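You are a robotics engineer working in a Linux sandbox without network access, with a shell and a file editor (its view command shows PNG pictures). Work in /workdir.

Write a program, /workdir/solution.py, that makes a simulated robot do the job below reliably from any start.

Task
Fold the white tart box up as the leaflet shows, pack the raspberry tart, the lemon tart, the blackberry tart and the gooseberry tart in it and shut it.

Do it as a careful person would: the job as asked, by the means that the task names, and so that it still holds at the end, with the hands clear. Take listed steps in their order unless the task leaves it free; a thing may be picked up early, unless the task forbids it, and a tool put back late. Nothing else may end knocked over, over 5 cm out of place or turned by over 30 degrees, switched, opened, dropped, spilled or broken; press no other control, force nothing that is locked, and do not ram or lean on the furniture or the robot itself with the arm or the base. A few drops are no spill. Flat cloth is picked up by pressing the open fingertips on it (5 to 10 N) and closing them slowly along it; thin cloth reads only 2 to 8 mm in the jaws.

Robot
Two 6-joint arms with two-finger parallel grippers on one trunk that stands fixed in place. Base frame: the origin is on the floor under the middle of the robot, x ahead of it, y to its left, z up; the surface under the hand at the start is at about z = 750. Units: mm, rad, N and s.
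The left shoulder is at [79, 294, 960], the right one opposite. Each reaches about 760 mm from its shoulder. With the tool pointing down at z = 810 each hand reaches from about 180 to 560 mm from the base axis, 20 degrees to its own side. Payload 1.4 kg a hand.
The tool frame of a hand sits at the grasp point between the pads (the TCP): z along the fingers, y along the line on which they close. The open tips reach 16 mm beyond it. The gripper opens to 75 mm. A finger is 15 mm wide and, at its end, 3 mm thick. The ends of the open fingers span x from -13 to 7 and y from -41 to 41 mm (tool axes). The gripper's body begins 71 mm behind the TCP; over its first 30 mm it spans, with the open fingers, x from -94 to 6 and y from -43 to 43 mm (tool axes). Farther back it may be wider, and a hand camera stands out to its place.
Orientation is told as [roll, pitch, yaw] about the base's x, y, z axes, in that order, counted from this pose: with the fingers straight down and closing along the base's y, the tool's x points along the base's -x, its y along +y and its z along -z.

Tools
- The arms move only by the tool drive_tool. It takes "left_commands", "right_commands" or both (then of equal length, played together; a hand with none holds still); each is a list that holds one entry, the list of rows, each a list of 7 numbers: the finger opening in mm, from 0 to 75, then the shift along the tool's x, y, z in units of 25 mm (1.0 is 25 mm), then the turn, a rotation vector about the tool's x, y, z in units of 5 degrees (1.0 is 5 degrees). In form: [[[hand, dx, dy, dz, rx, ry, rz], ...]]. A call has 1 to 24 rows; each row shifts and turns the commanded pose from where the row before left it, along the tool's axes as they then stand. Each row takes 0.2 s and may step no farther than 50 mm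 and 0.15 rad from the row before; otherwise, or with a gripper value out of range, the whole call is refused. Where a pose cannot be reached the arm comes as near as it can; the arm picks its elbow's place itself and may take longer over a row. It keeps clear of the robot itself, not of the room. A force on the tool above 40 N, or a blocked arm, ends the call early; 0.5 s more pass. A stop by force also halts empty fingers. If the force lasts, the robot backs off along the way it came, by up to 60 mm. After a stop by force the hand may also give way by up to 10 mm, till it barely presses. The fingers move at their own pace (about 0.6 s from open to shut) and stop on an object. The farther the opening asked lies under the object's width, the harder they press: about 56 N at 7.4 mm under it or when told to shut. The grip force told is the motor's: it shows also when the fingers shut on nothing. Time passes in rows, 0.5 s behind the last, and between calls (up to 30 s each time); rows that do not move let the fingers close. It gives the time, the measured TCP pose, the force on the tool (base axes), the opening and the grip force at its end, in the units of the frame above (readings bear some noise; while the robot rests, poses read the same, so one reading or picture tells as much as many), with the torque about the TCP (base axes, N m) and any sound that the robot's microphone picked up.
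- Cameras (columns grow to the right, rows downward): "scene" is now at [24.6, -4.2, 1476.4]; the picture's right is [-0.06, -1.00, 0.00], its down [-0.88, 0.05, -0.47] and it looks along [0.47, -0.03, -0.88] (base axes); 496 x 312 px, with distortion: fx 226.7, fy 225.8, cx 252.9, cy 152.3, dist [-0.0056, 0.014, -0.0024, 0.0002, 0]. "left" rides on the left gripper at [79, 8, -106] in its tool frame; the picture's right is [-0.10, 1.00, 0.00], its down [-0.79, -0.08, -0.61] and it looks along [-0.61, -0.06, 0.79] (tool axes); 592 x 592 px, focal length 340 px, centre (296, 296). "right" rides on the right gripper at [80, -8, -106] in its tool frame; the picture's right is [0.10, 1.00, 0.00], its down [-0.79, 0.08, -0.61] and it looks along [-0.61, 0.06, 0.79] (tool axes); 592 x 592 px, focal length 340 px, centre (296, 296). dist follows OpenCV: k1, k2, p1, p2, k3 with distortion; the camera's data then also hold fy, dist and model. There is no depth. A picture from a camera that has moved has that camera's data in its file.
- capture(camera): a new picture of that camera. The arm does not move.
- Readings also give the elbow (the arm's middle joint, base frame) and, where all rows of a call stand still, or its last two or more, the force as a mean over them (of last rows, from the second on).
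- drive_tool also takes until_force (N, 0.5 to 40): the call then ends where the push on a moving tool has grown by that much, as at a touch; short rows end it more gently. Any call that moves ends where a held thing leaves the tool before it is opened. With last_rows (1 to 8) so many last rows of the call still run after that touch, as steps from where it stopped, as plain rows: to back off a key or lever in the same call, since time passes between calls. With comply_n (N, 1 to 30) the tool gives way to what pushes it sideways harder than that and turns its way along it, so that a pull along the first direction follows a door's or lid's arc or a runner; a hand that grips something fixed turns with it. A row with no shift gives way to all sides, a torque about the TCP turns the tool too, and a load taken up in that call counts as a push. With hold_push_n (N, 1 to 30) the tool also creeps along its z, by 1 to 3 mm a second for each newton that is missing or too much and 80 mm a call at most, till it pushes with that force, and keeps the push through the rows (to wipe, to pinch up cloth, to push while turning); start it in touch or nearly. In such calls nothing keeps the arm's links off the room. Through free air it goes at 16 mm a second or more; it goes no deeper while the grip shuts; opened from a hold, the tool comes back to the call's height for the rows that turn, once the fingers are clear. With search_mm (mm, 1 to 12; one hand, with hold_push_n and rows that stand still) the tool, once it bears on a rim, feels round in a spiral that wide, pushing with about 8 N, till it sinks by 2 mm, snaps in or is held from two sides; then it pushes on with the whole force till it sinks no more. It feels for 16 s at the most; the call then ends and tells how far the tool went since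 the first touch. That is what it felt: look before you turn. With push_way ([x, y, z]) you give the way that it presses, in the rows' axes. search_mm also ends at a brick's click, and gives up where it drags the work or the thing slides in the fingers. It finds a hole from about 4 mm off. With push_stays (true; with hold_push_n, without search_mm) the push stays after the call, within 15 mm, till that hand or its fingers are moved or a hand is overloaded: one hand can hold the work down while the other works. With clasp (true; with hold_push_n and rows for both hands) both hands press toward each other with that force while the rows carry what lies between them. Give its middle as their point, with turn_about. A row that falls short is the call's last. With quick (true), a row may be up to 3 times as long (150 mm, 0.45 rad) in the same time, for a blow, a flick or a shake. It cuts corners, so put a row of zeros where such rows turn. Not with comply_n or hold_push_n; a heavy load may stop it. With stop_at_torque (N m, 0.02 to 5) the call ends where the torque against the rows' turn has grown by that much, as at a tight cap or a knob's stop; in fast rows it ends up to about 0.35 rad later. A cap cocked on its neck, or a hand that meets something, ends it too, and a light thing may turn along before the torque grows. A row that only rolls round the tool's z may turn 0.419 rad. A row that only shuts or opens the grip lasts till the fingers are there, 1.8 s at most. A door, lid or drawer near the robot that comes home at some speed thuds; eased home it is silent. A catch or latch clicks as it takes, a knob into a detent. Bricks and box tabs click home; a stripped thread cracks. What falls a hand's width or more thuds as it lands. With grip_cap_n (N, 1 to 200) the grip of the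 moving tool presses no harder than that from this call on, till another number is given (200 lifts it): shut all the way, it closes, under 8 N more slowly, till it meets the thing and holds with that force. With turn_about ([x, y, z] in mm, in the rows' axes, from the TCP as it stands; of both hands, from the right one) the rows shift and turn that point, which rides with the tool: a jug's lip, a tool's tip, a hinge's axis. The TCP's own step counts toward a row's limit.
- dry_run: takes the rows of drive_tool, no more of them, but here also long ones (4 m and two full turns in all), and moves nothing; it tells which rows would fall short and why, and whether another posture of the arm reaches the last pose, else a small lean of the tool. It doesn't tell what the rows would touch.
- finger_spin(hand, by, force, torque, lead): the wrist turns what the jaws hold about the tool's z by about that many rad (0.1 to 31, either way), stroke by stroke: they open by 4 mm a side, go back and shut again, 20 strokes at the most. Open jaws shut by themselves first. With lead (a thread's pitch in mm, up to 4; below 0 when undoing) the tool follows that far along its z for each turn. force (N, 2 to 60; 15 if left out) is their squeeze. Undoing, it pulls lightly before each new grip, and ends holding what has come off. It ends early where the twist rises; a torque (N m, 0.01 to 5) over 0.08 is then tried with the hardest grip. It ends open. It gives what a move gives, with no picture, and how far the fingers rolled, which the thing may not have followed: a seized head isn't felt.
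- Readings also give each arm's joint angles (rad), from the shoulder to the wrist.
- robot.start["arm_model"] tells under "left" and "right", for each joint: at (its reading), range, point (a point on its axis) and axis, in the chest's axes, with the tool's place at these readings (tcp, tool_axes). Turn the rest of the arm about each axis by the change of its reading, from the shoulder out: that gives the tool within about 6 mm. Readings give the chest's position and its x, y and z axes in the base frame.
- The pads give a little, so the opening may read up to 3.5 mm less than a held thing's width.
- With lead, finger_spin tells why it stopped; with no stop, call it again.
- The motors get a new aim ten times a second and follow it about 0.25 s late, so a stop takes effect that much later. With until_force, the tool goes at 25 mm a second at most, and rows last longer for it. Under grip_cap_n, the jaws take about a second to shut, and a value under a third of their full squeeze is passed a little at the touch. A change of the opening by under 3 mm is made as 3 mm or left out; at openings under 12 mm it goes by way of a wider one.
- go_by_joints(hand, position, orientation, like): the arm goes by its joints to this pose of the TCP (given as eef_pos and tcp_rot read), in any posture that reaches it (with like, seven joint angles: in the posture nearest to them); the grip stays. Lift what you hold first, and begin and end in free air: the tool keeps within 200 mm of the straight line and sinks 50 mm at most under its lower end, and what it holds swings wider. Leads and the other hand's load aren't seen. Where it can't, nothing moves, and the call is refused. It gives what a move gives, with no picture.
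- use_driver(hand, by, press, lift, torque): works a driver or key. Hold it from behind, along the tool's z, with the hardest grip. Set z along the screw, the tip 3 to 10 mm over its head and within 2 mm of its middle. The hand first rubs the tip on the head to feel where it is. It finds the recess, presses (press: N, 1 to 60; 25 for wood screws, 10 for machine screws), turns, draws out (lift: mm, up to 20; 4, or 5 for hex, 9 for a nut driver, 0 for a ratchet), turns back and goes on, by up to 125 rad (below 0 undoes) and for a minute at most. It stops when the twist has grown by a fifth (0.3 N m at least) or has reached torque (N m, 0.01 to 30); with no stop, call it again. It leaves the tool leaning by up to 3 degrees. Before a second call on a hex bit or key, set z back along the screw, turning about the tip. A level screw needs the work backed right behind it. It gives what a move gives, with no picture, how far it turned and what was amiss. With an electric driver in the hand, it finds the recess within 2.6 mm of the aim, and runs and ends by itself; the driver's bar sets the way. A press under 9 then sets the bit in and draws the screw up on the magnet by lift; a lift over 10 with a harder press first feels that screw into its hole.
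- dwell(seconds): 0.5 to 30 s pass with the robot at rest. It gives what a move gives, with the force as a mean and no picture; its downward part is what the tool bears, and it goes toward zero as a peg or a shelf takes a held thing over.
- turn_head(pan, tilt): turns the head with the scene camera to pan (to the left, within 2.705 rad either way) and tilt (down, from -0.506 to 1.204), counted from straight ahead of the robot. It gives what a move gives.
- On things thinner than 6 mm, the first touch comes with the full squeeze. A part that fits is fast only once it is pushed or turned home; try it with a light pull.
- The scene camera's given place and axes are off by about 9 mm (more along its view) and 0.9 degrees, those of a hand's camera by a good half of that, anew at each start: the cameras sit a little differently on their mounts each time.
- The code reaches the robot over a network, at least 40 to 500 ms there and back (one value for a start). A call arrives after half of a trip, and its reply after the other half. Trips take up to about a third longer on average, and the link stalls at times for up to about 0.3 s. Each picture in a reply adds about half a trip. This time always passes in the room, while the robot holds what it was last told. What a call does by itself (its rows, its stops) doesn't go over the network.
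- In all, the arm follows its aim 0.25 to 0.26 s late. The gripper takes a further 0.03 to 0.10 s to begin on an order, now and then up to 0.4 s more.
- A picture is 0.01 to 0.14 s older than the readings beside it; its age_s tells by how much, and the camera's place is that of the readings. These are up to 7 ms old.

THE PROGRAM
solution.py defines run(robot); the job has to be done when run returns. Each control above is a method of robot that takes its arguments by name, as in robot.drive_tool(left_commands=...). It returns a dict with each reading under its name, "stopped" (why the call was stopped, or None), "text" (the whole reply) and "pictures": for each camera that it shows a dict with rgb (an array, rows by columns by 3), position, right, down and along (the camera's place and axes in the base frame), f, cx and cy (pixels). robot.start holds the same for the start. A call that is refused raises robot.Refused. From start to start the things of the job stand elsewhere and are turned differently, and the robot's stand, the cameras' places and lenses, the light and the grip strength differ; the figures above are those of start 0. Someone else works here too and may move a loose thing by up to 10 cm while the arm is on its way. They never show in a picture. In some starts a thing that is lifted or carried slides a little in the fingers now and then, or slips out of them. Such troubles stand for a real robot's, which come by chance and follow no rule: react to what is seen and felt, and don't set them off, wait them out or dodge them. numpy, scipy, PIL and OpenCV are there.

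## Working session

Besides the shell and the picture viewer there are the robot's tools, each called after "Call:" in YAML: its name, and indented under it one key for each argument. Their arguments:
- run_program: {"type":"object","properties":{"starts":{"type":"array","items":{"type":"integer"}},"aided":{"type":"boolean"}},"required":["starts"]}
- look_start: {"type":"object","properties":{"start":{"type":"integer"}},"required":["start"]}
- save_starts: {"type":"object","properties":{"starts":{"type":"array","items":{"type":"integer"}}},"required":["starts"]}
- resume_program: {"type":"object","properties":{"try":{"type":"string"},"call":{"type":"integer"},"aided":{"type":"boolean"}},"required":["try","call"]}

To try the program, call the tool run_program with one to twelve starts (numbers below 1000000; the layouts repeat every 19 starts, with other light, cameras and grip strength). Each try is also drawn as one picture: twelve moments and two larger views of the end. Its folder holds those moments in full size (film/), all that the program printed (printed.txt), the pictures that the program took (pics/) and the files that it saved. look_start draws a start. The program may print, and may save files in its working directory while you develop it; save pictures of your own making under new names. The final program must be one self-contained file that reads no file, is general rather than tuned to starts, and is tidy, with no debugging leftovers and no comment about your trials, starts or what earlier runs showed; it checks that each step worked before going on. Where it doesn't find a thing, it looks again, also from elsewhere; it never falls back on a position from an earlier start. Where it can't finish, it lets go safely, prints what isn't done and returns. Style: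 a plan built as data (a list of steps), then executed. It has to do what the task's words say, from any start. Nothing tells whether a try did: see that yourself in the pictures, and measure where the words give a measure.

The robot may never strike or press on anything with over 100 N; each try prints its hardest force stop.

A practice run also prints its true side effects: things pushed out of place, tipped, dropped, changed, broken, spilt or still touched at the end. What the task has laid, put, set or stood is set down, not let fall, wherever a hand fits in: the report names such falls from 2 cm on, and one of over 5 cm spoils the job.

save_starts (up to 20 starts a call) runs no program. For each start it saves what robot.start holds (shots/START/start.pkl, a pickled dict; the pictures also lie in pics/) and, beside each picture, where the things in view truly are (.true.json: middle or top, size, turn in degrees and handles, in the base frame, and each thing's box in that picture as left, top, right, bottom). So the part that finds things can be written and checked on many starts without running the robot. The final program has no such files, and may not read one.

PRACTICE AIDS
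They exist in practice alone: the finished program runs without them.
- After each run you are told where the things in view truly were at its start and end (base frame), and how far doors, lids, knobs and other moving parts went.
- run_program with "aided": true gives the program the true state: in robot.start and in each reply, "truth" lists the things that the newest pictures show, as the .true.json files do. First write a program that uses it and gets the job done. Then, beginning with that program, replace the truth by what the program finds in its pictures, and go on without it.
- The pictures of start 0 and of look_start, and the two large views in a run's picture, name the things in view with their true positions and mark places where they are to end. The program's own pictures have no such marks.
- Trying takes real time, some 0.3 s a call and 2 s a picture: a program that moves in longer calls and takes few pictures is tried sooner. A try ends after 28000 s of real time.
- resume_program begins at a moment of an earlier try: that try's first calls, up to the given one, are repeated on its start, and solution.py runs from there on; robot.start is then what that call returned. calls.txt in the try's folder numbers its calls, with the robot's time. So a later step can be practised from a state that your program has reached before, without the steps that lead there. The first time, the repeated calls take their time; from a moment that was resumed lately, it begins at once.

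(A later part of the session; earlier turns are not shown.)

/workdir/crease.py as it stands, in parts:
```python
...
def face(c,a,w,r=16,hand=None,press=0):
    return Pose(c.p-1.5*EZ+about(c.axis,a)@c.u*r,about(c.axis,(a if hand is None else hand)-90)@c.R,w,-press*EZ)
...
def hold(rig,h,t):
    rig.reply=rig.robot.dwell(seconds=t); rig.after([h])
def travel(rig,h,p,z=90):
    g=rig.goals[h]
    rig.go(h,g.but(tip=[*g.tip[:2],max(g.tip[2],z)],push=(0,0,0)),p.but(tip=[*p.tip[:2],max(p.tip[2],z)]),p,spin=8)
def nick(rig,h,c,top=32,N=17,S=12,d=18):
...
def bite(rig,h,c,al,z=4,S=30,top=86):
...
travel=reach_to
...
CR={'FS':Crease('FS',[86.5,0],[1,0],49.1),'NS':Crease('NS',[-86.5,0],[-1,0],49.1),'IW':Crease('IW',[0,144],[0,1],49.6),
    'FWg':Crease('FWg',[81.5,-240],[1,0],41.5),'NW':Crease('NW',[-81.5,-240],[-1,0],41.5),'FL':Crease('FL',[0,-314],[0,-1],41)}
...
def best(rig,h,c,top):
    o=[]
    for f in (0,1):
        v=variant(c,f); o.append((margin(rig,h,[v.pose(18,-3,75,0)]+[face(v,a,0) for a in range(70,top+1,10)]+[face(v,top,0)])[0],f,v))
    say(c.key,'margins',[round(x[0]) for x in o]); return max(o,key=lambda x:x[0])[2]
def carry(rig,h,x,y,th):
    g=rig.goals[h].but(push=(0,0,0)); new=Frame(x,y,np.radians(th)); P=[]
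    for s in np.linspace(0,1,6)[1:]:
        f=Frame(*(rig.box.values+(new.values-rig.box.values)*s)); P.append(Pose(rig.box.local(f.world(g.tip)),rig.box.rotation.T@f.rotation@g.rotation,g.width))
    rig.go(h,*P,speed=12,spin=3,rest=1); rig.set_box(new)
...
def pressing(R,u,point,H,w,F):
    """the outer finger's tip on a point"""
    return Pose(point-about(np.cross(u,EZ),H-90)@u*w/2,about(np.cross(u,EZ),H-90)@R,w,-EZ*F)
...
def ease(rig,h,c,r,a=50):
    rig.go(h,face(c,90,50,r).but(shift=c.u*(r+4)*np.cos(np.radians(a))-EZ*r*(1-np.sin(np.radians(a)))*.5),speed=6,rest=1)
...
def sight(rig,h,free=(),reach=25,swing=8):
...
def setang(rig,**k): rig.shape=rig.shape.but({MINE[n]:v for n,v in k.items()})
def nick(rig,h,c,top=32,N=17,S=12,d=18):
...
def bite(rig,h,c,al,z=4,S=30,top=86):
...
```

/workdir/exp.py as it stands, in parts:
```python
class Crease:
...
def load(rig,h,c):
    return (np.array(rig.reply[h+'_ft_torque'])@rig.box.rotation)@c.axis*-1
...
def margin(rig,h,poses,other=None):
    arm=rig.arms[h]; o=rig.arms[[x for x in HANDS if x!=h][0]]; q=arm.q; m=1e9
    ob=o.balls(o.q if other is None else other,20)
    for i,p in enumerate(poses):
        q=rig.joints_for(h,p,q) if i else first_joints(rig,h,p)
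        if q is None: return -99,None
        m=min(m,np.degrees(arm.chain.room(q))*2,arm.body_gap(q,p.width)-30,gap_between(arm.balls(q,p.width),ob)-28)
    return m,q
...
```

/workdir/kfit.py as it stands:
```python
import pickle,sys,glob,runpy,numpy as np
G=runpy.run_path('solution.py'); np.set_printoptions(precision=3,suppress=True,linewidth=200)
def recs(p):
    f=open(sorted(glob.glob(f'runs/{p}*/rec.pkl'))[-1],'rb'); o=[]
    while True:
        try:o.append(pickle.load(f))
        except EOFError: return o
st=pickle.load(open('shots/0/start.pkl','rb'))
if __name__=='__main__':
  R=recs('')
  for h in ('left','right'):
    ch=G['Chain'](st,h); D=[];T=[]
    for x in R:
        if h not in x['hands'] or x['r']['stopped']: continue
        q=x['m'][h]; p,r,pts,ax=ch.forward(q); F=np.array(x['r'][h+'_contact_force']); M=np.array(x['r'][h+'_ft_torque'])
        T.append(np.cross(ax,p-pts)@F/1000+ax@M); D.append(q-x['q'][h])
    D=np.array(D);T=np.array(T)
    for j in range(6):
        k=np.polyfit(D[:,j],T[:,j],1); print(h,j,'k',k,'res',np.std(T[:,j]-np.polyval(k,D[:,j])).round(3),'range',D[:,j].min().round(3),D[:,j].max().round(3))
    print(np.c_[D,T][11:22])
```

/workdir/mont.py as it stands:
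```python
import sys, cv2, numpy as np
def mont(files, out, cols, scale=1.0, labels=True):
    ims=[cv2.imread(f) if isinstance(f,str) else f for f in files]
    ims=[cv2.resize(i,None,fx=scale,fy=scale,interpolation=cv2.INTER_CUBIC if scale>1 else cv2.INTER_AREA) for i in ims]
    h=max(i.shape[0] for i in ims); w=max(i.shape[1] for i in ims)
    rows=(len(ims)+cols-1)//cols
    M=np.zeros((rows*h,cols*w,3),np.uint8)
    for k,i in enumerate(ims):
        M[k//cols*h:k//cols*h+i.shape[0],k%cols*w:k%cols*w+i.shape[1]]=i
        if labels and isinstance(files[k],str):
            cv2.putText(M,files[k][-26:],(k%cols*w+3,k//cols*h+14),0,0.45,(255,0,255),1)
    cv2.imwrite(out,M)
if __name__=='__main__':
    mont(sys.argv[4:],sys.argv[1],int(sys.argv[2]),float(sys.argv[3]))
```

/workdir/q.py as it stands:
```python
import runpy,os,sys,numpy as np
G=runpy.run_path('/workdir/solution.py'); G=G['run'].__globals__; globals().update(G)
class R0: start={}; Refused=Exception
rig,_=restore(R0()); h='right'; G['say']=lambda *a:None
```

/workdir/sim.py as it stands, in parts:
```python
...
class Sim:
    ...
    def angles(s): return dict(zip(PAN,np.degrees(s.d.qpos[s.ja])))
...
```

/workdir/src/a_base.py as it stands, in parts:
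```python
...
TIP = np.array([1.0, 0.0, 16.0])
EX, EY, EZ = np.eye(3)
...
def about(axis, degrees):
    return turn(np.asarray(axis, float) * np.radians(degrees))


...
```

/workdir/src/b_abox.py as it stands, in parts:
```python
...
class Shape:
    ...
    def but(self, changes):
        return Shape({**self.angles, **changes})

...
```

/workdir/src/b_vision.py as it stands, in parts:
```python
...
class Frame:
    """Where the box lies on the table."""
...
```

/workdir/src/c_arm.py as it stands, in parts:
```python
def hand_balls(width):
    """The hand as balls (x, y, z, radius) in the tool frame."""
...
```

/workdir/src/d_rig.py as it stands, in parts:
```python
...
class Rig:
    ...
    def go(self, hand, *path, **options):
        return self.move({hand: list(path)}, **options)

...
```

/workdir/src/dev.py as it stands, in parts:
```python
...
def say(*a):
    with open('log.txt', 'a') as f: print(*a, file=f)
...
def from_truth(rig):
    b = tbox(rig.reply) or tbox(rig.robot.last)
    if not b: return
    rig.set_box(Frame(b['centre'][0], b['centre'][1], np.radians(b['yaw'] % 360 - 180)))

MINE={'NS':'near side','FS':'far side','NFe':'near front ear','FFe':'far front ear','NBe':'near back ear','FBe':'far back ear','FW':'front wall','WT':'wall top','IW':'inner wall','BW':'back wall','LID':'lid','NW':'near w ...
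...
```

View /workdir/start0/pics/000_scene.png

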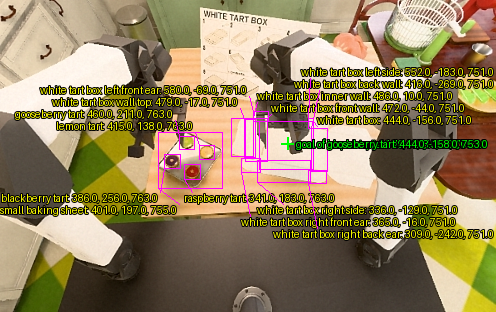

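```bash
cd /workdir; cp crease.py crease_old.py; python3 - <<'E'
import ast
src=open('crease_old.py').read(); t=ast.parse(src); last={}
for n in t.body:
    if isinstance(n,(ast.FunctionDef,ast.ClassDef)): last[n.name]=n
drop={'load','front_push','curl','raise_wall','side_grip','tilt_path','moved','blend','inner_wall','lift_front','front_up','deep_bite','truth_pose','wall'}
out=[]
for n in t.body:
    if isinstance(n,(ast.FunctionDef,ast.ClassDef)):
        if last[n.name] is n and n.name not in drop and n.name!='travel': out.append(ast.get_source_segment(src,n))
    else:
        s=ast.get_source_segment(src,n)
        if not s.startswith(('STR=','FWC=')): out.append(s)
open('crease.py','w').write('\n'.join(out)+'\n')
E
cat >> crease.py <<'E'
def on_wall(c,a,r,H,w,F):
    p=c.p-1.5*EZ+about(c.axis,a)@(c.u*r-1.5*EZ)
    return pressing(c.R,c.u,p,H,w,F)
def press_over(rig,h,c,r,top=150,turn_to=122,F=14,wait=9):
    rig.go(h,*[face(c,a,0,r,press=3) for a in np.arange(90,turn_to+.1,4)],speed=99)
    a=turn_to
    rig.go(h,on_wall(c,a+2,r+1,a-4,6,4),on_wall(c,a+5,r+3,a-12,16,5),on_wall(c,a+9,r+5,a-22,28,6),on_wall(c,a+13,r+7,92,38,7),spin=3,speed=4)
    rig.go(h,on_wall(c,top,r+8,90,38,F),speed=2,rest=1); hold(rig,h,wait)
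    rig.go(h,on_wall(c,135,r+8,90,38,4),on_wall(c,115,r+8,90,38,0),on_wall(c,88,r+8,90,38,0).but(shift=c.u*8),speed=5)
    rig.go(h,rig.goals[h].but(tip=[*rig.goals[h].tip[:2],75]))
def wall(rig,h,c,place=None,top=150):
    k=MINE[c.key]; nick(rig,h,c); r=bite(rig,h,c,rig.shape.angles[k]); hold(rig,h,3); ease(rig,h,c,r)
    setang(rig,**{c.key:48}); sight(rig,h,[k],reach=32)
    r=bite(rig,h,c,45,14)
    if place: carry(rig,h,*place)
    press_over(rig,h,c,r,top); setang(rig,**{c.key:88}); sight(rig,h,[k])
E
wc -l crease.py
./x 025 cal <<'E'
from_truth(rig)
wall(rig,h,best(rig,h,CR['FS'],125),(385,-270,6))
wall(rig,h,best(rig,h,CR['NS'],125))
E
```

```text
188 crease.py
runs/025_start14/ck_cal_28.pkl
fake ok
```

Call:
resume_program:
  try: "025_start14"
  call: 28
  aided: true

```text
start 14: the program ran to its end; ended at 211 s after 67 calls; force stops 2, the hardest at 43 N; side effects: none; picture: runs/046_start14/film.png
truly, at the start (base frame, mm): white tart box middle [350.0, -206.0, 751.0], turned 161.0 degrees; raspberry tart middle [378.0, 179.0, 763.0], turned -114.0 degrees; white tart box inside top [349.0, -208.0, 753.0], turned 161.0 degrees; lemon tart middle [343.0, 100.0, 763.0], turned -114.0 degrees; blackberry tart middle [456.0, 145.0, 763.0], turned -114.0 degrees; gooseberry tart middle [422.0, 66.0, 763.0], turned -114.0 degrees; small baking sheet middle [400.0, 123.0, 755.0], turned -114.0 degrees; white tart box right front ear middle [284.0, -59.0, 751.0], turned to -0.0 degrees (shut 90.0, open 0.0); white tart box right side middle [245.0, -170.0, 751.0], turned to 0.0 degrees (shut 90.0, open 0.0); white tart box front wall middle [388.0, -96.0, 751.0], turned to -0.0 degrees (shut 90.0, open 0.0); white tart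 box wall top middle [397.0, -70.0, 751.0], turned to -0.0 degrees (shut 90.0, open 0.0); white tart box inner wall middle [406.0, -44.0, 751.0], turned to 0.0 degrees (shut 90.0, open 0.0); white tart box right back ear middle [207.0, -279.0, 751.0], turned to 0.0 degrees (shut 90.0, open 0.0); white tart box left front ear middle [493.0, -131.0, 751.0], turned to -0.0 degrees (shut 90.0, open 0.0); white tart box left side middle [455.0, -242.0, 751.0], turned to 0.0 degrees (shut 90.0, open 0.0); white tart box back wall middle [312.0, -316.0, 751.0], turned to -0.0 degrees (shut 90.0, open 0.0)
truly, at the end (base frame, mm): white tart box middle [333.0, -288.0, 752.0], turned -169.0 degrees; raspberry tart middle [378.0, 179.0, 763.0], turned -114.0 degrees; white tart box inside top [333.0, -290.0, 753.0], turned -169.0 degrees; lemon tart middle [343.0, 100.0, 763.0], turned -114.0 degrees; blackberry tart middle [456.0, 145.0, 763.0], turned -114.0 degrees; gooseberry tart middle [422.0, 66.0, 763.0], turned -114.0 degrees; white tart box right side middle [224.0, -309.0, 752.0], turned to 0.0 degrees (shut 90.0, open 0.0); white tart box front wall middle [312.0, -174.0, 752.0], turned to 0.0 degrees (shut 90.0, open 0.0); white tart box left side middle [433.0, -269.0, 771.0], turned to 51.6 degrees (shut 90.0, open 0.0); white tart box right front ear middle [202.0, -193.0, 752.0], turned to 0.0 degrees (shut 90.0, open 0.0); white tart box wall top middle [307.0, -147.0, 752.0], turned to 0.0 degrees (shut 90.0, open 0.0); white tart box back wall middle [355.0, -402.0, 752.0], turned to -0.0 degrees (shut 90.0, open 0.0); white tart box right back ear middle [246.0, -422.0, 752.0], turned to 0.6 degrees (shut 90.0, open 0.0); white tart box inner wall middle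 [301.0, -120.0, 752.0], turned to 0.0 degrees (shut 90.0, open 0.0); white tart box left front ear middle [411.0, -154.0, 771.0], turned to 0.1 degrees (shut 90.0, open 0.0); white tart box left back ear middle [455.0, -383.0, 771.0], turned to 0.0 degrees (shut 90.0, open 0.0)
truly, parts that move: white tart box right front ear turns from 90 (shut) to 0 (open) degrees: -0 at the start, -0 to 0.2 on the way, 0 at the end; white tart box right side turns from 90 (shut) to 0 (open) degrees: 0 at the start, 0 to 0.7 on the way, 0 at the end; white tart box front wall turns from 90 (shut) to 0 (open) degrees: -0 at the start, -0 to 0.1 on the way, 0 at the end; white tart box wall top turns from 90 (shut) to 0 (open) degrees: -0 at the start, -0 to -0 on the way, 0 at the end; white tart box inner wall turns from 90 (shut) to 0 (open) degrees: 0 at the start, 0 to 0 on the way, 0 at the end; white tart box right back ear turns from 90 (shut) to 0 (open) degrees: 0 at the start, 0 to 0.6 on the way, 0.6 at the end; white tart box left front ear turns from 90 (shut) to 0 (open) degrees: -0 at the start, -0 to 0.2 on the way, 0.1 at the end; white tart box left side turns from 90 (shut) to 0 (open) degrees: 0 at the start, 0 to 119.1 on the way, 51.6 at the end
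```

```bash
cd /workdir; S='s/ M\[[^ ]*//; s/ r\[[^ ]*//' ./lg 90
```

```text
/workdir/runs/046_start14
FS margins [1, 27]
#29 r g[106,0,23] e[-2.0,-0.3,1.4] w75 F[-1,0,2] G0 B350,-206,751,-19  
  sight 0.91 99 tip[99.4, 0.0, 25.7] vs truth[-4.6, 0.3, 1.1] yaw-0.4 tilt[0.3, -0.2]
#31 r g[106,0,7] e[1.8,2.7,0.1] w75 F[-6,-3,2] G0 B350,-206,751,-19  
  sight 0.94 82 tip[106.6, 4.5, 8.1] vs truth[-5.7, 2.2, 0.8] yaw-0.7 tilt[0.3, -0.3]
#33 r g[106,0,6] e[1.9,2.9,0.4] w75 F[-1,1,3] G0 B350,-206,751,-19  
#34 r g[106,0,6] e[-2.5,-1.4,-2.1] w75 F[5,4,-2] G0 B350,-206,751,-19  
#35 r g[106,0,6] e[-0.3,-0.1,-0.8] w75 F[-2,-2,0] G0 B350,-206,751,-19  
#36 r g[106,0,1] e[1.3,0.4,0.1] w74 F[-4,-1,27] G0 B350,-206,751,-19  
  sight 0.95 62 tip[105.6, -0.6, 1.8] vs truth[-7.3, 1.2, 0.4] yaw-0.7 tilt[0.1, -0.2]
#38 r g[106,0,0] e[0.0,0.0,0.0] w60 F[-1,0,4] G3 B352,-207,751,-19  stopped in row 4 (right hand): the force on the tool passed its limit at 40 N (the readings are from after the stop); the commanded 
#39 r g[105,0,2] e[3.0,0.2,0.4] w53 F[1,0,24] G14 B350,-206,751,-19 FS1 
pin too near 4.100000000000001
#40 r g[101,0,16] e[1.3,0.9,-1.6] w51 F[3,-1,23] G9 B350,-206,751,-19 FS32 
#41 r g[101,0,16] e[1.4,1.0,-1.5] w50 F[3,-1,22] G8 B350,-206,751,-19 FS32 
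#42 r g[108,0,19] e[4.6,-0.2,-0.4] w73 F[1,0,25] G0 B350,-206,751,-19 FS14 
#43 r g[112,0,11] e[3.0,1.4,-1.1] w74 F[-5,-2,1] G0 B350,-206,752,-19 FS14 
  sight 0.88 66 tip[114.6, -2.0, 11.4] vs truth[-7.8, -2.1, 1.5] yaw-0.4 tilt[0.4, 0.5] FS=15/14
#45 r g[107,0,4] e[-1.6,0.9,-2.4] w74 F[0,-1,2] G0 B350,-206,752,-19 FS14 
#46 r g[112,0,4] e[-2.5,0.8,-2.4] w50 F[-6,-3,2] G0 B349,-206,751,-19 FS14 
#47 r g[110,0,32] e[-8.8,-0.8,1.5] w6 F[5,5,8] G53 B346,-207,751,-18 FS64 
#48 r g[90,0,40] e[-6.2,0.1,-0.5] w2 F[4,3,6] G53 B346,-207,751,-18 FS87 
#49 r g[90,0,40] e[-6.5,-0.0,-0.5] w2 F[3,2,6] G53 B346,-207,751,-18 FS87 
#50 r g[115,0,37] e[-2.9,3.2,-2.4] w50 F[-6,-3,2] G0 B327,-202,752,-15 FS48 
  sight 0.94 67 tip[139.4, -1.7, 35.4] vs truth[-3.7, -0.7, 0.9] yaw-1.1 tilt[0.4, 0.3] FS=48/48
#52 r g[95,0,14] e[-3.0,1.5,-4.1] w73 F[6,2,-2] G0 B327,-202,752,-15 FS48 
#53 r g[110,0,14] e[-2.2,2.6,-2.3] w31 F[-5,-2,1] G0 B322,-201,752,-15 FS47 
#54 r g[90,0,28] e[-2.5,0.5,-3.4] w2 F[5,3,-2] G53 B324,-205,752,-15 FS88 
#55 r g[154,-19,28] e[-5.9,-1.5,-2.4] w2 F[-7,-2,1] G53 B376,-271,754,6 tilt1 FS88 
#56 r g[71,0,26] e[-9.6,-1.2,-5.4] w2 F[-3,-1,9] G53 B365,-277,751,6 FS119 
#57 r g[44,0,27] e[-1.9,5.3,-6.5] w38 F[-4,0,2] G0 B326,-282,752,11 FS58 
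#58 r g[37,0,21] e[-6.1,9.4,-10.3] w38 F[-4,0,2] G0 B318,-285,752,12 FS58 
#59 r g[37,0,21] e[-6.1,9.6,-10.3] w38 F[-2,-1,2] G0 B318,-285,752,12 FS58 
#60 r g[78,0,38] e[-1.2,2.7,-2.0] w38 F[-7,0,1] G0 B327,-283,752,11 FS52 
#61 r g[78,0,75] e[1.1,2.1,-3.9] w38 F[1,1,-2] G0 B327,-283,752,11 FS52 
  sight 0.26 33 tip[103.0, -25.2, 71.5] vs truth[-35.6, -22.1, 0.4] yaw-7.8 tilt[0.0, 0.4] FS=88/52
NS margins [25, 26]
#63 r g[-91,0,90] e[-2.6,3.3,-2.6] w70 F[4,-1,0] G0 B327,-283,752,11 FS52 
#64 r g[-106,0,23] e[-11.1,3.6,-1.6] w73 F[1,2,1] G0 B327,-283,752,11 FS52 
  sight 0.17 17 tip[-118.7, 5.9, 22.6] vs truth[-61.9, -9.6, 0.9] yaw-6.0 tilt[-0.4, -0.3]
#66 r g[-106,0,7] e[-1.7,2.8,-2.7] w73 F[-2,0,2] G0 B327,-283,752,11 FS52 
  sight 0.13 12 tip[-107.8, 18.0, 5.0] vs truth[-60.2, 4.2, 0.4] yaw-3.6 tilt[-0.1, -0.1]
#68 r g[-106,0,6] e[-1.7,2.7,-2.0] w73 F[-1,-1,8] G0 B327,-283,751,11 FS52 
#69 r g[-106,0,6] e[-1.1,0.5,-1.9] w73 F[-3,3,2] G0 B327,-283,751,11 FS52 
#70 r g[-107,1,4] e[0.0,0.0,0.0] w73 F[4,-2,7] G0 B327,-283,751,11 FS52 stopped in row 9 (right hand): the force on the tool passed its limit at 43 N (the readings are from after the stop); the comman
  sight 0.20 19 tip[-106.6, 18.4, 5.0] vs truth[-59.9, 6.4, 1.2] yaw-4.0 tilt[-0.5, -0.2]
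#72 r g[-105,0,2] e[-11.8,0.2,1.3] w59 F[3,-2,22] G0 B327,-283,751,11 FS52 
#73 r g[-105,0,2] e[-13.0,0.1,1.5] w52 F[1,-1,24] G8 B327,-283,751,11 FS52 
pin too near 3.299999999999997
#74 r g[-101,0,16] e[10.8,-9.3,-11.2] w0 F[-7,1,9] G0 B330,-290,751,11 FS52 
#75 r g[-101,0,16] e[11.4,-9.4,-11.3] w0 F[-5,2,9] G0 B330,-290,751,11 FS52 
#76 r g[-108,0,19] e[-12.7,-9.0,2.6] w74 F[-6,-2,19] G0 B331,-290,751,11 FS52 
#77 r g[-112,0,11] e[-8.5,0.5,2.1] w75 F[3,0,-2] G0 B333,-288,752,11 FS52 
  sight 0.54 28 tip[-78.6, 3.0, 13.0] vs truth[-13.1, -15.8, -0.1] yaw-1.8 tilt[0.1, -0.0] NS=16/0
#79 r g[-107,0,4] e[-2.9,-0.4,1.1] w75 F[-3,1,1] G0 B333,-288,752,11 FS52 
#80 r g[-112,0,4] e[-3.8,0.9,1.0] w50 F[2,-2,-2] G0 B333,-288,752,11 FS52 
#81 r g[-109,0,32] e[-3.3,1.8,1.8] w0 F[-2,0,-1] G39 B333,-288,752,11 FS52 
#82 r g[-90,0,39] e[-3.8,0.9,0.6] w0 F[-3,0,1] G39 B333,-288,752,11 FS52 
#83 r g[-90,0,39] e[-3.2,1.3,0.7] w0 F[-3,0,2] G39 B333,-288,752,11 FS52 
#84 r g[-115,0,36] e[-3.4,0.4,0.2] w50 F[4,0,-1] G0 B333,-288,752,11 FS52 
  sight 0.29 25 tip[-111.0, 10.0, 36.5] vs truth[-48.1, -8.4, -0.1] yaw-3.5 tilt[0.1, -0.0] NS=48/0
#86 r g[-95,0,14] e[-2.6,1.2,0.2] w74 F[-4,-1,2] G0 B333,-288,752,11 FS52 
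#87 r g[-110,0,14] e[-5.0,1.5,0.2] w31 F[2,0,-3] G0 B333,-288,752,11 FS52 
#88 r g[-90,0,28] e[-3.8,0.3,-0.6] w0 F[-4,0,1] G39 B333,-288,752,11 FS52 
#89 r g[-71,0,26] e[5.9,-3.6,-8.2] w0 F[-4,0,1] G39 B333,-288,752,11 FS52 
#90 r g[-44,0,27] e[-5.6,-5.2,-4.9] w38 F[3,1,-1] G0 B333,-288,752,11 FS52 
#91 r g[-37,0,21] e[-7.2,-8.1,-7.5] w38 F[0,0,2] G0 B333,-288,752,11 FS52 
#92 r g[-37,0,21] e[-7.7,-8.2,-7.8] w38 F[1,0,2] G0 B333,-288,752,11 FS52 
#93 r g[-78,0,38] e[-4.0,1.1,-0.8] w38 F[3,0,-2] G0 B333,-288,752,11 FS52 
#94 r g[-78,0,75] e[0.0,-0.2,-1.4] w38 F[0,1,-3] G0 B333,-288,752,11 FS52 
  sight 0.12 11 tip[-67.4, 5.6, 73.5] vs truth[-43.9, -8.8, -0.1] yaw-2.9 tilt[0.1, 0.1] NS=88/0
```

```bash
cd /workdir; cat > t4.py <<'E'
exec(open('q.py').read())
import itertools
def floor_gap(p):
    b=hand_balls(3)[2:]; b=np.array([x for x in b if x[2]<-10]); P=(b[:,:3]-TIP)@p.rotation.T+p.tip
    return (P[:,2]-b[:,3]).min()-3
res=[]
for x,y,th in itertools.product((340,365,390),(-420,-350,-280,-200,-130),(-30,-15,0,15,30)):
    rig.box=Frame(x,y,np.radians(th)); bst=(-99,)
    for f,lam,al in itertools.product((0,1),(-15,0,20,40),(-50,0,50)):
        c0=CR['NS']; c=Crease('NS',c0.p[:2]+c0.axis[:2]*al,c0.u[:2],c0.L,f,lam)
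        P=[face(c,a,0,28) for a in (150,120,90)]
        if floor_gap(P[0])<2: continue
        m=margin(rig,h,P)[0]
        if m>bst[0]: bst=(round(m),f,lam,al)
    res.append((x,y,th,bst))
for x in (340,365,390):
    for y in (-420,-350,-280,-200,-130): print(x,y,[r[3] for r in res if r[:2]==(x,y)])
E
time python3 t4.py
```

```text
340 -420 [(-13, 1, -15, 50), (-12, 0, -15, -50), (7, 1, 40, -50), (38, 1, 40, -50), (32, 1, 20, -50)]
340 -350 [(10, 0, 40, 50), (-5, 1, -15, 50), (-2, 0, -15, -50), (18, 1, 40, -50), (26, 1, 40, -50)]
340 -280 [(26, 0, 40, 50), (10, 0, 40, 50), (-4, 1, -15, 50), (0, 0, -15, -50), (20, 1, 40, -50)]
340 -200 [(27, 0, 20, 50), (33, 0, 40, 50), (4, 0, 40, 50), (-11, 1, -15, 50), (-7, 1, 40, -50)]
340 -130 [(46, 0, 20, 50), (39, 0, 40, 50), (15, 0, 40, 50), (-13, 0, 40, 50), (-27, 1, -15, 50)]
365 -420 [(-23, 1, -15, 50), (-24, 0, -15, -50), (-5, 1, 40, -50), (29, 1, 40, -50), (47, 1, 40, -50)]
365 -350 [(1, 0, 40, 50), (-16, 1, -15, 50), (-13, 0, -15, -50), (7, 1, 40, -50), (40, 1, 40, -50)]
365 -280 [(29, 0, 40, 50), (0, 0, 40, 50), (-15, 1, -15, 50), (-10, 1, 40, -50), (12, 1, 40, -50)]
365 -200 [(43, 0, 40, 50), (22, 0, 40, 50), (-8, 0, 40, 50), (-23, 1, -15, 50), (-16, 1, 40, -50)]
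365 -130 [(38, 0, 40, 50), (45, 0, 40, 50), (1, 0, 40, 50), (-28, 0, 40, 50), (-40, 0, -15, -50)]
390 -420 [(-35, 1, -15, 50), (-38, 0, -15, -50), (-19, 1, 40, -50), (16, 1, 40, -50), (47, 1, 40, -50)]
390 -350 [(-8, 0, 40, 50), (-27, 1, -15, 50), (-26, 0, -15, -50), (-4, 1, 40, -50), (33, 1, 40, -50)]
390 -280 [(19, 0, 40, 50), (-11, 0, 40, 50), (-27, 1, -15, 50), (-21, 1, 40, -50), (3, 1, 40, -50)]
390 -200 [(43, 0, 40, 50), (10, 0, 40, 50), (-21, 0, 40, 50), (-36, 1, -15, 50), (-27, 1, 40, -50)]
390 -130 [(40, 0, 40, 0), (34, 0, 40, 50), (-14, 0, 40, 50), (-45, 0, 40, 50), (-56, 0, -15, -50)]
real	0m11.268s
user	0m11.244s
sys	0m0.069s
```

```bash
cd /workdir; ls shots | head -30; ls shots/0 shots/0/pics; cat lay.py | head -30; python3 - <<'E'
import json,glob
for s in range(19):
    T={}
    for f in glob.glob(f'shots/{s}/pics/*.true.json'):
        j=json.load(open(f)); j=j if isinstance(j,list) else j.get('things',j)
        for t in j: T[t['name']]=t
    b=T.get('white tart box'); sh=T.get('small baking sheet')
    print(s,b and (b['centre'][:2],round(b['yaw']%360-180)),sh and (sh['centre'][:2],sh['yaw']),[k for k in T if 'tart' not in k and 'sheet' not in k])
E
```

```text
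0
1
10
11
12
13
14
15
16
17
18
2
3
4
5
6
7
8
9
shots/0:
pics
start.pkl

shots/0/pics:
000_left.json
000_left.png
000_left.true.json
000_right.json
000_right.png
000_right.true.json
000_scene.json
000_scene.png
000_scene.true.json
from kfit import *
import cv2,json
from mont import mont
S=3.5
def ortho(v,z=750):
    x,y=np.meshgrid(np.arange(900,0,-S),np.arange(450,-800,-S),indexing='ij')
    p=v.project(np.stack([x,y,x*0+z],-1)).astype(np.float32)
    return cv2.remap(v.rgb,p[...,0],p[...,1],cv2.INTER_LINEAR)
px=lambda x,y:(int((450-y)/S),int((900-x)/S))
if __name__=='__main__':
    ims=[]
    for s in range(19):
        st=pickle.load(open(f'shots/{s}/start.pkl','rb')); im=ortho(G['View'](st['pictures']['scene']))[...,::-1].copy()
        for y in (300,-300):
            cv2.circle(im,px(60,y),int(480/S),(255,0,0),1); cv2.circle(im,px(60,y),4,(255,0,0),-1)
        cv2.line(im,px(170,450),px(170,-800),(0,0,255),1); cv2.putText(im,str(s),(3,20),0,0.7,(255,0,255),2); ims.append(im)
    mont(ims,'v/a.png',5)
0 ([444.0, -156.0], -14) ([401.0, 197.0], -32.0) []
1 ([386.0, -235.0], 28) ([429.0, 101.0], 65.0) []
2 ([430.0, -143.0], -18) ([433.0, 219.0], 87.0) []
3 ([463.0, -73.0], -19) ([381.0, 270.0], -170.0) []
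4 ([391.0, -58.0], 10) None []
5 ([442.0, -164.0], -17) None []
6 ([445.0, -288.0], -25) None []
7 ([378.0, -173.0], 27) ([319.0, 159.0], 66.0) []
8 ([319.0, -92.0], 30) ([388.0, 260.0], -164.0) []
9 ([456.0, -169.0], 13) ([463.0, 177.0], 88.0) []
10 ([380.0, -71.0], -2) ([435.0, 260.0], -15.0) []
11 ([360.0, -307.0], -18) None []
12 ([417.0, -142.0], -21) ([414.0, 197.0], 96.0) []
13 ([407.0, -90.0], 6) ([449.0, 270.0], -57.0) []
14 ([350.0, -206.0], -19) ([400.0, 123.0], -114.0) []
15 ([446.0, -288.0], 4) ([348.0, 75.0], -29.0) []
16 ([296.0, -219.0], -16) None []
17 ([457.0, -79.0], 8) ([504.0, 261.0], -175.0) []
18 ([332.0, -243.0], -12) ([283.0, 97.0], -16.0) []
```

```bash
cd /workdir; python3 lay.py; python3 -c "
import cv2; i=cv2.imread('v/a.png'); print(i.shape)"
```

```text
(1032, 1790, 3)
```

View /workdir/v/a.png

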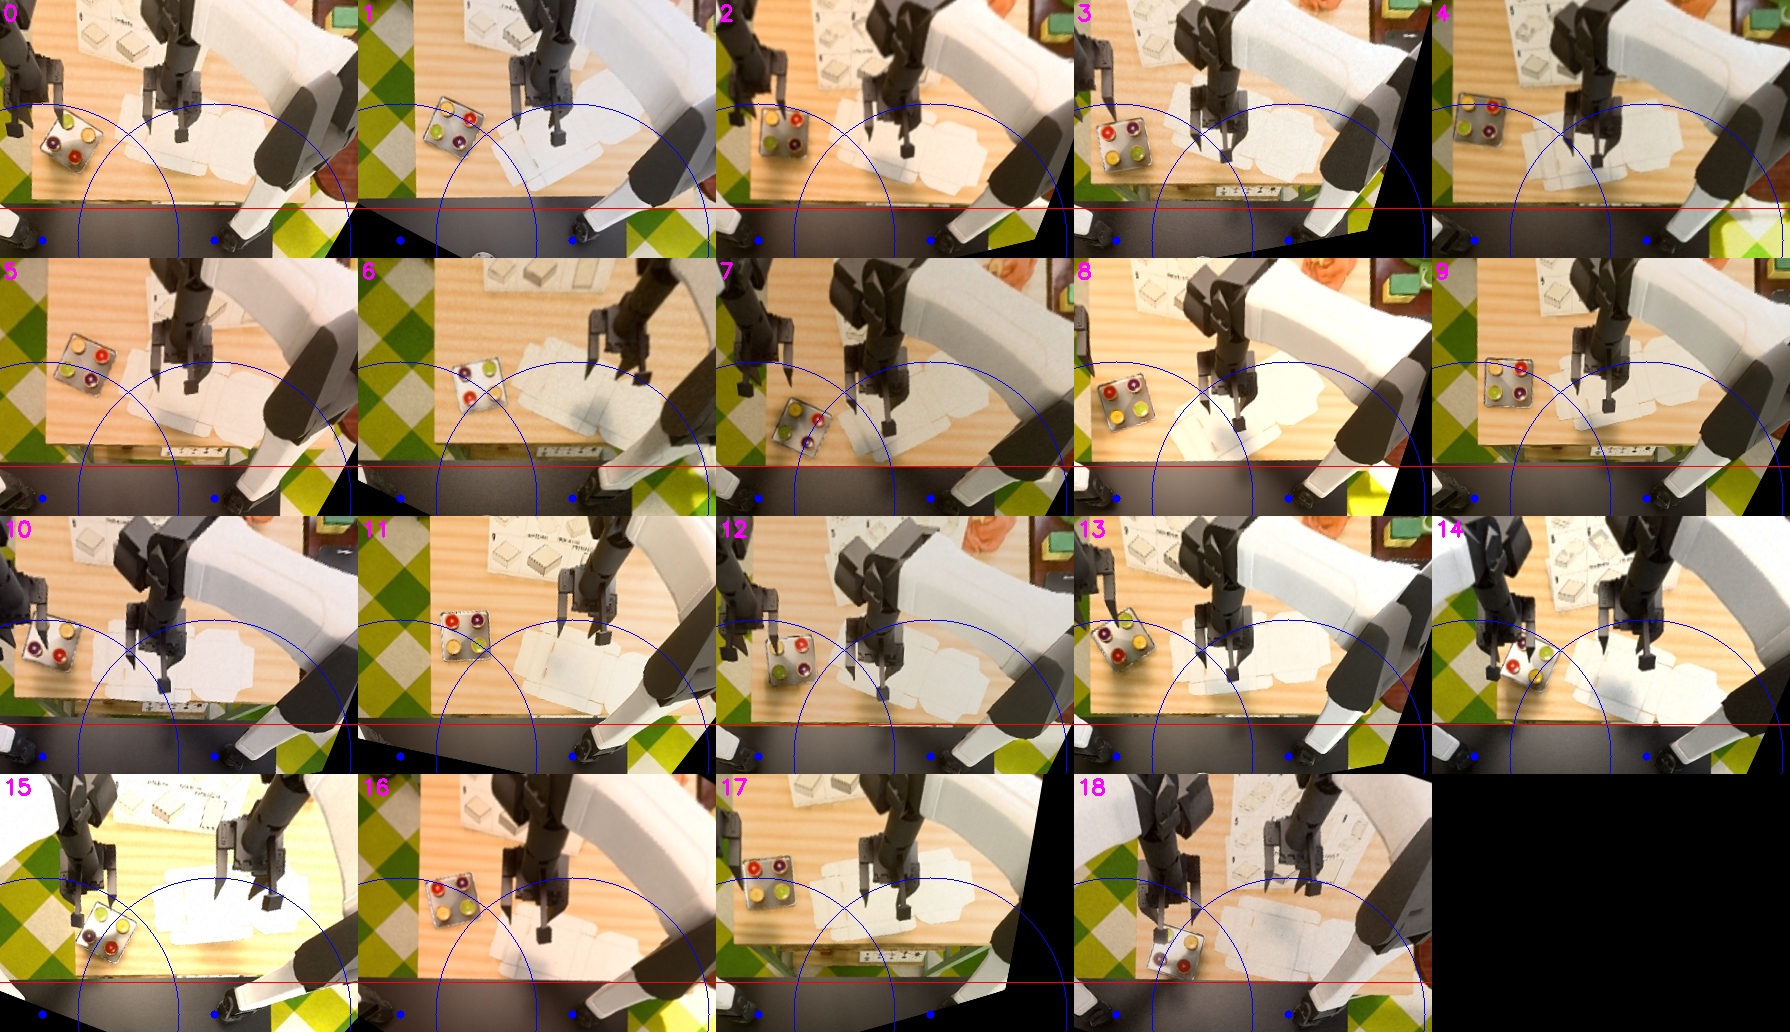

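```bash
cd /workdir
cat >> crease.py <<'E'
def side_crease(sx,flip,lam=0,along=0): return Crease('NS' if sx<0 else 'FS',[86.5*sx,along],[sx,0],49.1,flip,lam)
def floor_gap(p):
    b=hand_balls(p.width+3); b=b[b[:,2]<-10]; return (((b[:,:3]-TIP)@p.rotation.T+p.tip)[:,2]-b[:,3]).min()-3
def pick_grip(rig,h,sx,top,places=()):
    o=[]; box=rig.box
    for f in (0,1):
        for lam in (0,20,40):
            for al in (-45,0,45):
                c=side_crease(sx,f,lam,al)
                if floor_gap(face(c,top,0,28))<2: continue
                m=margin(rig,h,[face(c,90,50,28).but(shift=EZ*60),face(c,90,50,28)])[0]
                for i,pl in enumerate(places or [None]):
                    if pl: rig.box=Frame(pl[0],pl[1],np.radians(pl[2]))
                    m=min(m,margin(rig,h,[face(c,a,0,28) for a in ((90,120,top) if i==0 else (90,))])[0]); rig.box=box
                o.append((min(m,35)-lam/10-abs(al)/20,m,f,lam,al,c))
    o=max(o,key=lambda x:x[0]); say('grip',sx,round(o[1]),o[2:5]); return o[-1]
def grip_wall(rig,h,c,r=28):
    a=rig.shape.angles[MINE[c.key]]; p=face(c,90,56,r).but(shift=c.u*(r+10)*np.cos(np.radians(a)))
    travel(rig,h,p.but(shift=EZ*55),110); sight(rig,h,reach=30,swing=8); rig.go(h,p,speed=10)
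    rig.go(h,p.but(width=20),face(c,90,0,r),rest=3,grip_cap_n=200,speed=6)
def free_wall(rig,h,c,a,r=28):
    rig.go(h,face(c,a,0,r),spin=6); rig.go(h,face(c,a,14,r),face(c,a,40,r),face(c,a,40,r),face(c,90,40,85).but(shift=c.u*40*np.cos(np.radians(a))),speed=15)
def over(rig,h,sx,top=150,places=()):
    c=pick_grip(rig,h,sx,top,places); grip_wall(rig,h,c)
    if places: carry(rig,h,*places[0])
    rig.go(h,*[face(c,a,0,28,press=4) for a in np.arange(90,top+.1,4)],speed=99); hold(rig,h,8)
    rig.go(h,*[face(c,a,0,28,press=2) for a in np.linspace(top,88,10)],speed=99)
    if len(places)>1: carry(rig,h,*places[1])
    free_wall(rig,h,c,88); setang(rig,**{c.key:88}); sight(rig,h,[MINE[c.key]])
def raise_side(rig,h,sx,top=108):
    c=best(rig,h,CR['NS' if sx<0 else 'FS'],top); k=MINE[c.key]
    nick(rig,h,c,N=12,S=9); r=bite(rig,h,c,rig.shape.angles[k])
    rig.go(h,*[face(c,a,0,r,press=2) for a in np.arange(90,top+.1,4.5)],speed=99); hold(rig,h,5)
    rig.go(h,*[face(c,a,0,r) for a in np.linspace(top,68,7)],speed=99); free_wall(rig,h,c,68,r); setang(rig,**{c.key:60}); sight(rig,h,[k],reach=30)
E
./x 025 cal <<'E'
from_truth(rig)
raise_side(rig,h,1); over(rig,h,1,150,[(385,-230,-10)])
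raise_side(rig,h,-1); over(rig,h,-1,150,[(360,-215,-20),(390,-260,0)])
E
```

```text
runs/025_start14/ck_cal_28.pkl
fake ok
```

Call:
resume_program:
  try: "025_start14"
  call: 28
  aided: true

```text
start 14: the program crashed; ended at 93 s after 22 calls; force stops 0; side effects: none; picture: runs/047_start14/film.png
truly, at the start (base frame, mm): white tart box middle [350.0, -206.0, 751.0], turned 161.0 degrees; raspberry tart middle [378.0, 179.0, 763.0], turned -114.0 degrees; white tart box inside top [349.0, -208.0, 753.0], turned 161.0 degrees; lemon tart middle [343.0, 100.0, 763.0], turned -114.0 degrees; blackberry tart middle [456.0, 145.0, 763.0], turned -114.0 degrees; gooseberry tart middle [422.0, 66.0, 763.0], turned -114.0 degrees; small baking sheet middle [400.0, 123.0, 755.0], turned -114.0 degrees; white tart box right front ear middle [284.0, -59.0, 751.0], turned to -0.0 degrees (shut 90.0, open 0.0); white tart box right side middle [245.0, -170.0, 751.0], turned to 0.0 degrees (shut 90.0, open 0.0); white tart box front wall middle [388.0, -96.0, 751.0], turned to -0.0 degrees (shut 90.0, open 0.0); white tart box wall top middle [397.0, -70.0, 751.0], turned to -0.0 degrees (shut 90.0, open 0.0); white tart box inner wall middle [406.0, -44.0, 751.0], turned to 0.0 degrees (shut 90.0, open 0.0); white tart box right back ear middle [207.0, -279.0, 751.0], turned to 0.0 degrees (shut 90.0, open 0.0); white tart box left front ear middle [493.0, -131.0, 751.0], turned to -0.0 degrees (shut 90.0, open 0.0); white tart box left side middle [455.0, -242.0, 751.0], turned to 0.0 degrees (shut 90.0, open 0.0); white tart box back wall middle [312.0, -316.0, 751.0], turned to -0.0 degrees (shut 90.0, open 0.0)
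truly, at the end (base frame, mm): white tart box middle [353.0, -207.0, 752.0], turned 160.0 degrees; raspberry tart middle [378.0, 179.0, 763.0], turned -114.0 degrees; white tart box inside top [352.0, -209.0, 753.0], turned 160.0 degrees; lemon tart middle [343.0, 100.0, 763.0], turned -114.0 degrees; blackberry tart middle [456.0, 145.0, 763.0], turned -114.0 degrees; gooseberry tart middle [422.0, 66.0, 763.0], turned -114.0 degrees; white tart box left side middle [458.0, -244.0, 752.0], turned to 2.2 degrees (shut 90.0, open 0.0); white tart box left back ear middle [419.0, -353.0, 752.0], turned to 0.0 degrees (shut 90.0, open 0.0); white tart box left front ear middle [497.0, -134.0, 752.0], turned to -0.0 degrees (shut 90.0, open 0.0); white tart box back wall middle [314.0, -317.0, 752.0], turned to -0.0 degrees (shut 90.0, open 0.0); white tart box front wall middle [392.0, -98.0, 752.0], turned to 0.0 degrees (shut 90.0, open 0.0); white tart box wall top middle [401.0, -71.0, 752.0], turned to -0.0 degrees (shut 90.0, open 0.0); white tart box right side middle [248.0, -170.0, 752.0], turned to 0.0 degrees (shut 90.0, open 0.0); white tart box inner wall middle [410.0, -46.0, 752.0], turned to -0.0 degrees (shut 90.0, open 0.0); white tart box right back ear middle [210.0, -279.0, 752.0], turned to 0.0 degrees (shut 90.0, open 0.0); white tart box right front ear middle [288.0, -59.0, 752.0], turned to 0.0 degrees (shut 90.0, open 0.0)
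truly, parts that move: white tart box right front ear turns from 90 (shut) to 0 (open) degrees: -0 at the start, -0 to -0 on the way, 0 at the end; white tart box right side turns from 90 (shut) to 0 (open) degrees: 0 at the start, 0 to 0 on the way, 0 at the end; white tart box front wall turns from 90 (shut) to 0 (open) degrees: -0 at the start, -0 to -0 on the way, 0 at the end; white tart box wall top turns from 90 (shut) to 0 (open) degrees: -0 at the start, -0 to -0 on the way, -0 at the end; white tart box inner wall turns from 90 (shut) to 0 (open) degrees: 0 at the start, 0 to 0 on the way, -0 at the end; white tart box right back ear turns from 90 (shut) to 0 (open) degrees: 0 at the start, 0 to 0 on the way, 0 at the end; white tart box left front ear turns from 90 (shut) to 0 (open) degrees: -0 at the start, -0 to -0 on the way, -0 at the end; white tart box left side turns from 90 (shut) to 0 (open) degrees: 0 at the start, 0 to 2.2 on the way, 2.2 at the end
Traceback (most recent call last):
  File "solution.py", line 1014, in run
    raise_side(rig,h,1); over(rig,h,1,150,[(385,-230,-10)])
    ~~~~~~~~~~^^^^^^^^^
  File "solution.py", line 1010, in raise_side
    rig.go(h,*[face(c,a,0,r) for a in np.linspace(top,68,7)],speed=99); free_wall(rig,h,c,68,r); setang(rig,**{c.key:60}); sight(rig,h,[k],reach=30)
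    ~~~~~~^^^^^^^^^^^^^^^^^^^^^^^^^^^^^^^^^^^^^^^^^^^^^^^^^^^^^^^^^^^^
  File "solution.py", line 673, in go
    return self.move({hand: list(path)}, **options)
           ~~~~~~~~~^^^^^^^^^^^^^^^^^^^^^^^^^^^^^^^
  File "solution.py", line 643, in move
    planned = {hand: self.rows_for(hand, path) for hand, path in poses.items()}
                     ~~~~~~~~~~~~~^^^^^^^^^^^^
  File "solution.py", line 630, in rows_for
    raise Trouble(f"the {hand} hand cannot reach {np.round(pose.tip)} of the box")
<run_path>.Trouble: the right hand cannot reach [101.   0.  39.] of the box
```

```bash
cd /workdir; S='s/ M\[[^ ]*//; s/ r\[[^ ]*//; s/ G[0-9]+//' W=130 ./lg 110
```

```text
/workdir/runs/047_start14
FS margins [4, 27]
#29 r g[106,0,23] e[-2.0,-0.3,1.4] w75 F[-1,0,2] B350,-206,751,-19  
  sight 0.91 99 tip[99.4, 0.0, 25.8] vs truth[-4.6, 0.3, 1.1] yaw-0.4 tilt[0.3, -0.3]
#31 r g[106,0,7] e[1.9,2.7,0.1] w75 F[-6,-3,2] B350,-206,751,-19  
  sight 0.87 71 tip[106.9, 2.6, 7.9] vs truth[-5.6, 0.3, 0.5] yaw-0.8 tilt[0.2, 0.0]
#33 r g[106,0,6] e[1.0,3.1,-0.1] w75 F[-3,-1,2] B350,-206,751,-19  
#34 r g[106,0,6] e[-1.5,-0.9,-1.7] w75 F[5,4,-2] B350,-206,751,-19  
#35 r g[106,0,6] e[0.8,-0.2,-0.6] w75 F[-3,-2,0] B350,-206,751,-19  
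#36 r g[106,0,1] e[0.9,-0.6,-0.5] w75 F[-4,-2,18] B350,-206,751,-19  
  sight 0.97 59 tip[105.5, 0.4, 1.3] vs truth[-7.0, 1.3, 0.6] yaw-0.7 tilt[0.2, -0.2]
#38 r g[105,0,2] e[1.4,0.4,-0.3] w62 F[-2,0,17] B352,-206,751,-19  
#39 r g[105,0,2] e[1.3,0.4,-0.3] w62 F[0,1,16] B352,-206,751,-19  
#40 r g[101,0,16] e[-8.9,2.4,-5.7] w28 F[2,1,10] B354,-207,751,-19 FS2 
#41 r g[101,0,16] e[-16.0,-0.0,-10.1] w0 F[1,1,2] B356,-208,751,-20 FS2 
#42 r g[108,0,19] e[5.1,1.3,1.5] w74 F[1,0,13] B354,-207,751,-20 FS2 
#43 r g[112,0,11] e[5.9,0.7,2.1] w75 F[-5,-3,1] B353,-207,752,-20 FS2 
  sight 0.83 72 tip[114.5, 0.7, 13.9] vs truth[-6.7, -0.6, 0.8] yaw-0.2 tilt[0.4, -0.0] FS=16/2
#45 r g[107,0,4] e[0.6,-1.6,0.4] w75 F[1,-1,2] B353,-207,752,-20 FS2 
#46 r g[112,0,4] e[-0.1,0.2,0.2] w50 F[-5,-3,1] B353,-207,752,-20 FS2 
#47 r g[109,0,32] e[-1.4,-0.5,-1.3] w0 F[6,3,-1] B353,-207,752,-20 FS2 
#48 r g[90,0,40] e[0.1,-1.7,-1.1] w0 F[6,3,-2] B353,-207,752,-20 FS2 
#49 r g[74,0,39] e[-7.5,-4.3,-3.6] w0 F[4,3,-2] B353,-207,752,-20 FS2 
#50 r g[74,0,39] e[-2.6,-1.7,-2.2] w0 F[2,0,-2] B353,-207,752,-20 FS2 
    planned = {hand: self.rows_for(hand, path) for hand, path in poses.items()}
                     ~~~~~~~~~~~~~^^^^^^^^^^^^
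  File "solution.py", line 630, in rows_for
    raise Trouble(f"the {hand} hand cannot reach {np.round(pose.tip)} of the box")
<run_path>.Trouble: the right hand cannot reach [101.   0.  39.] of the box
```

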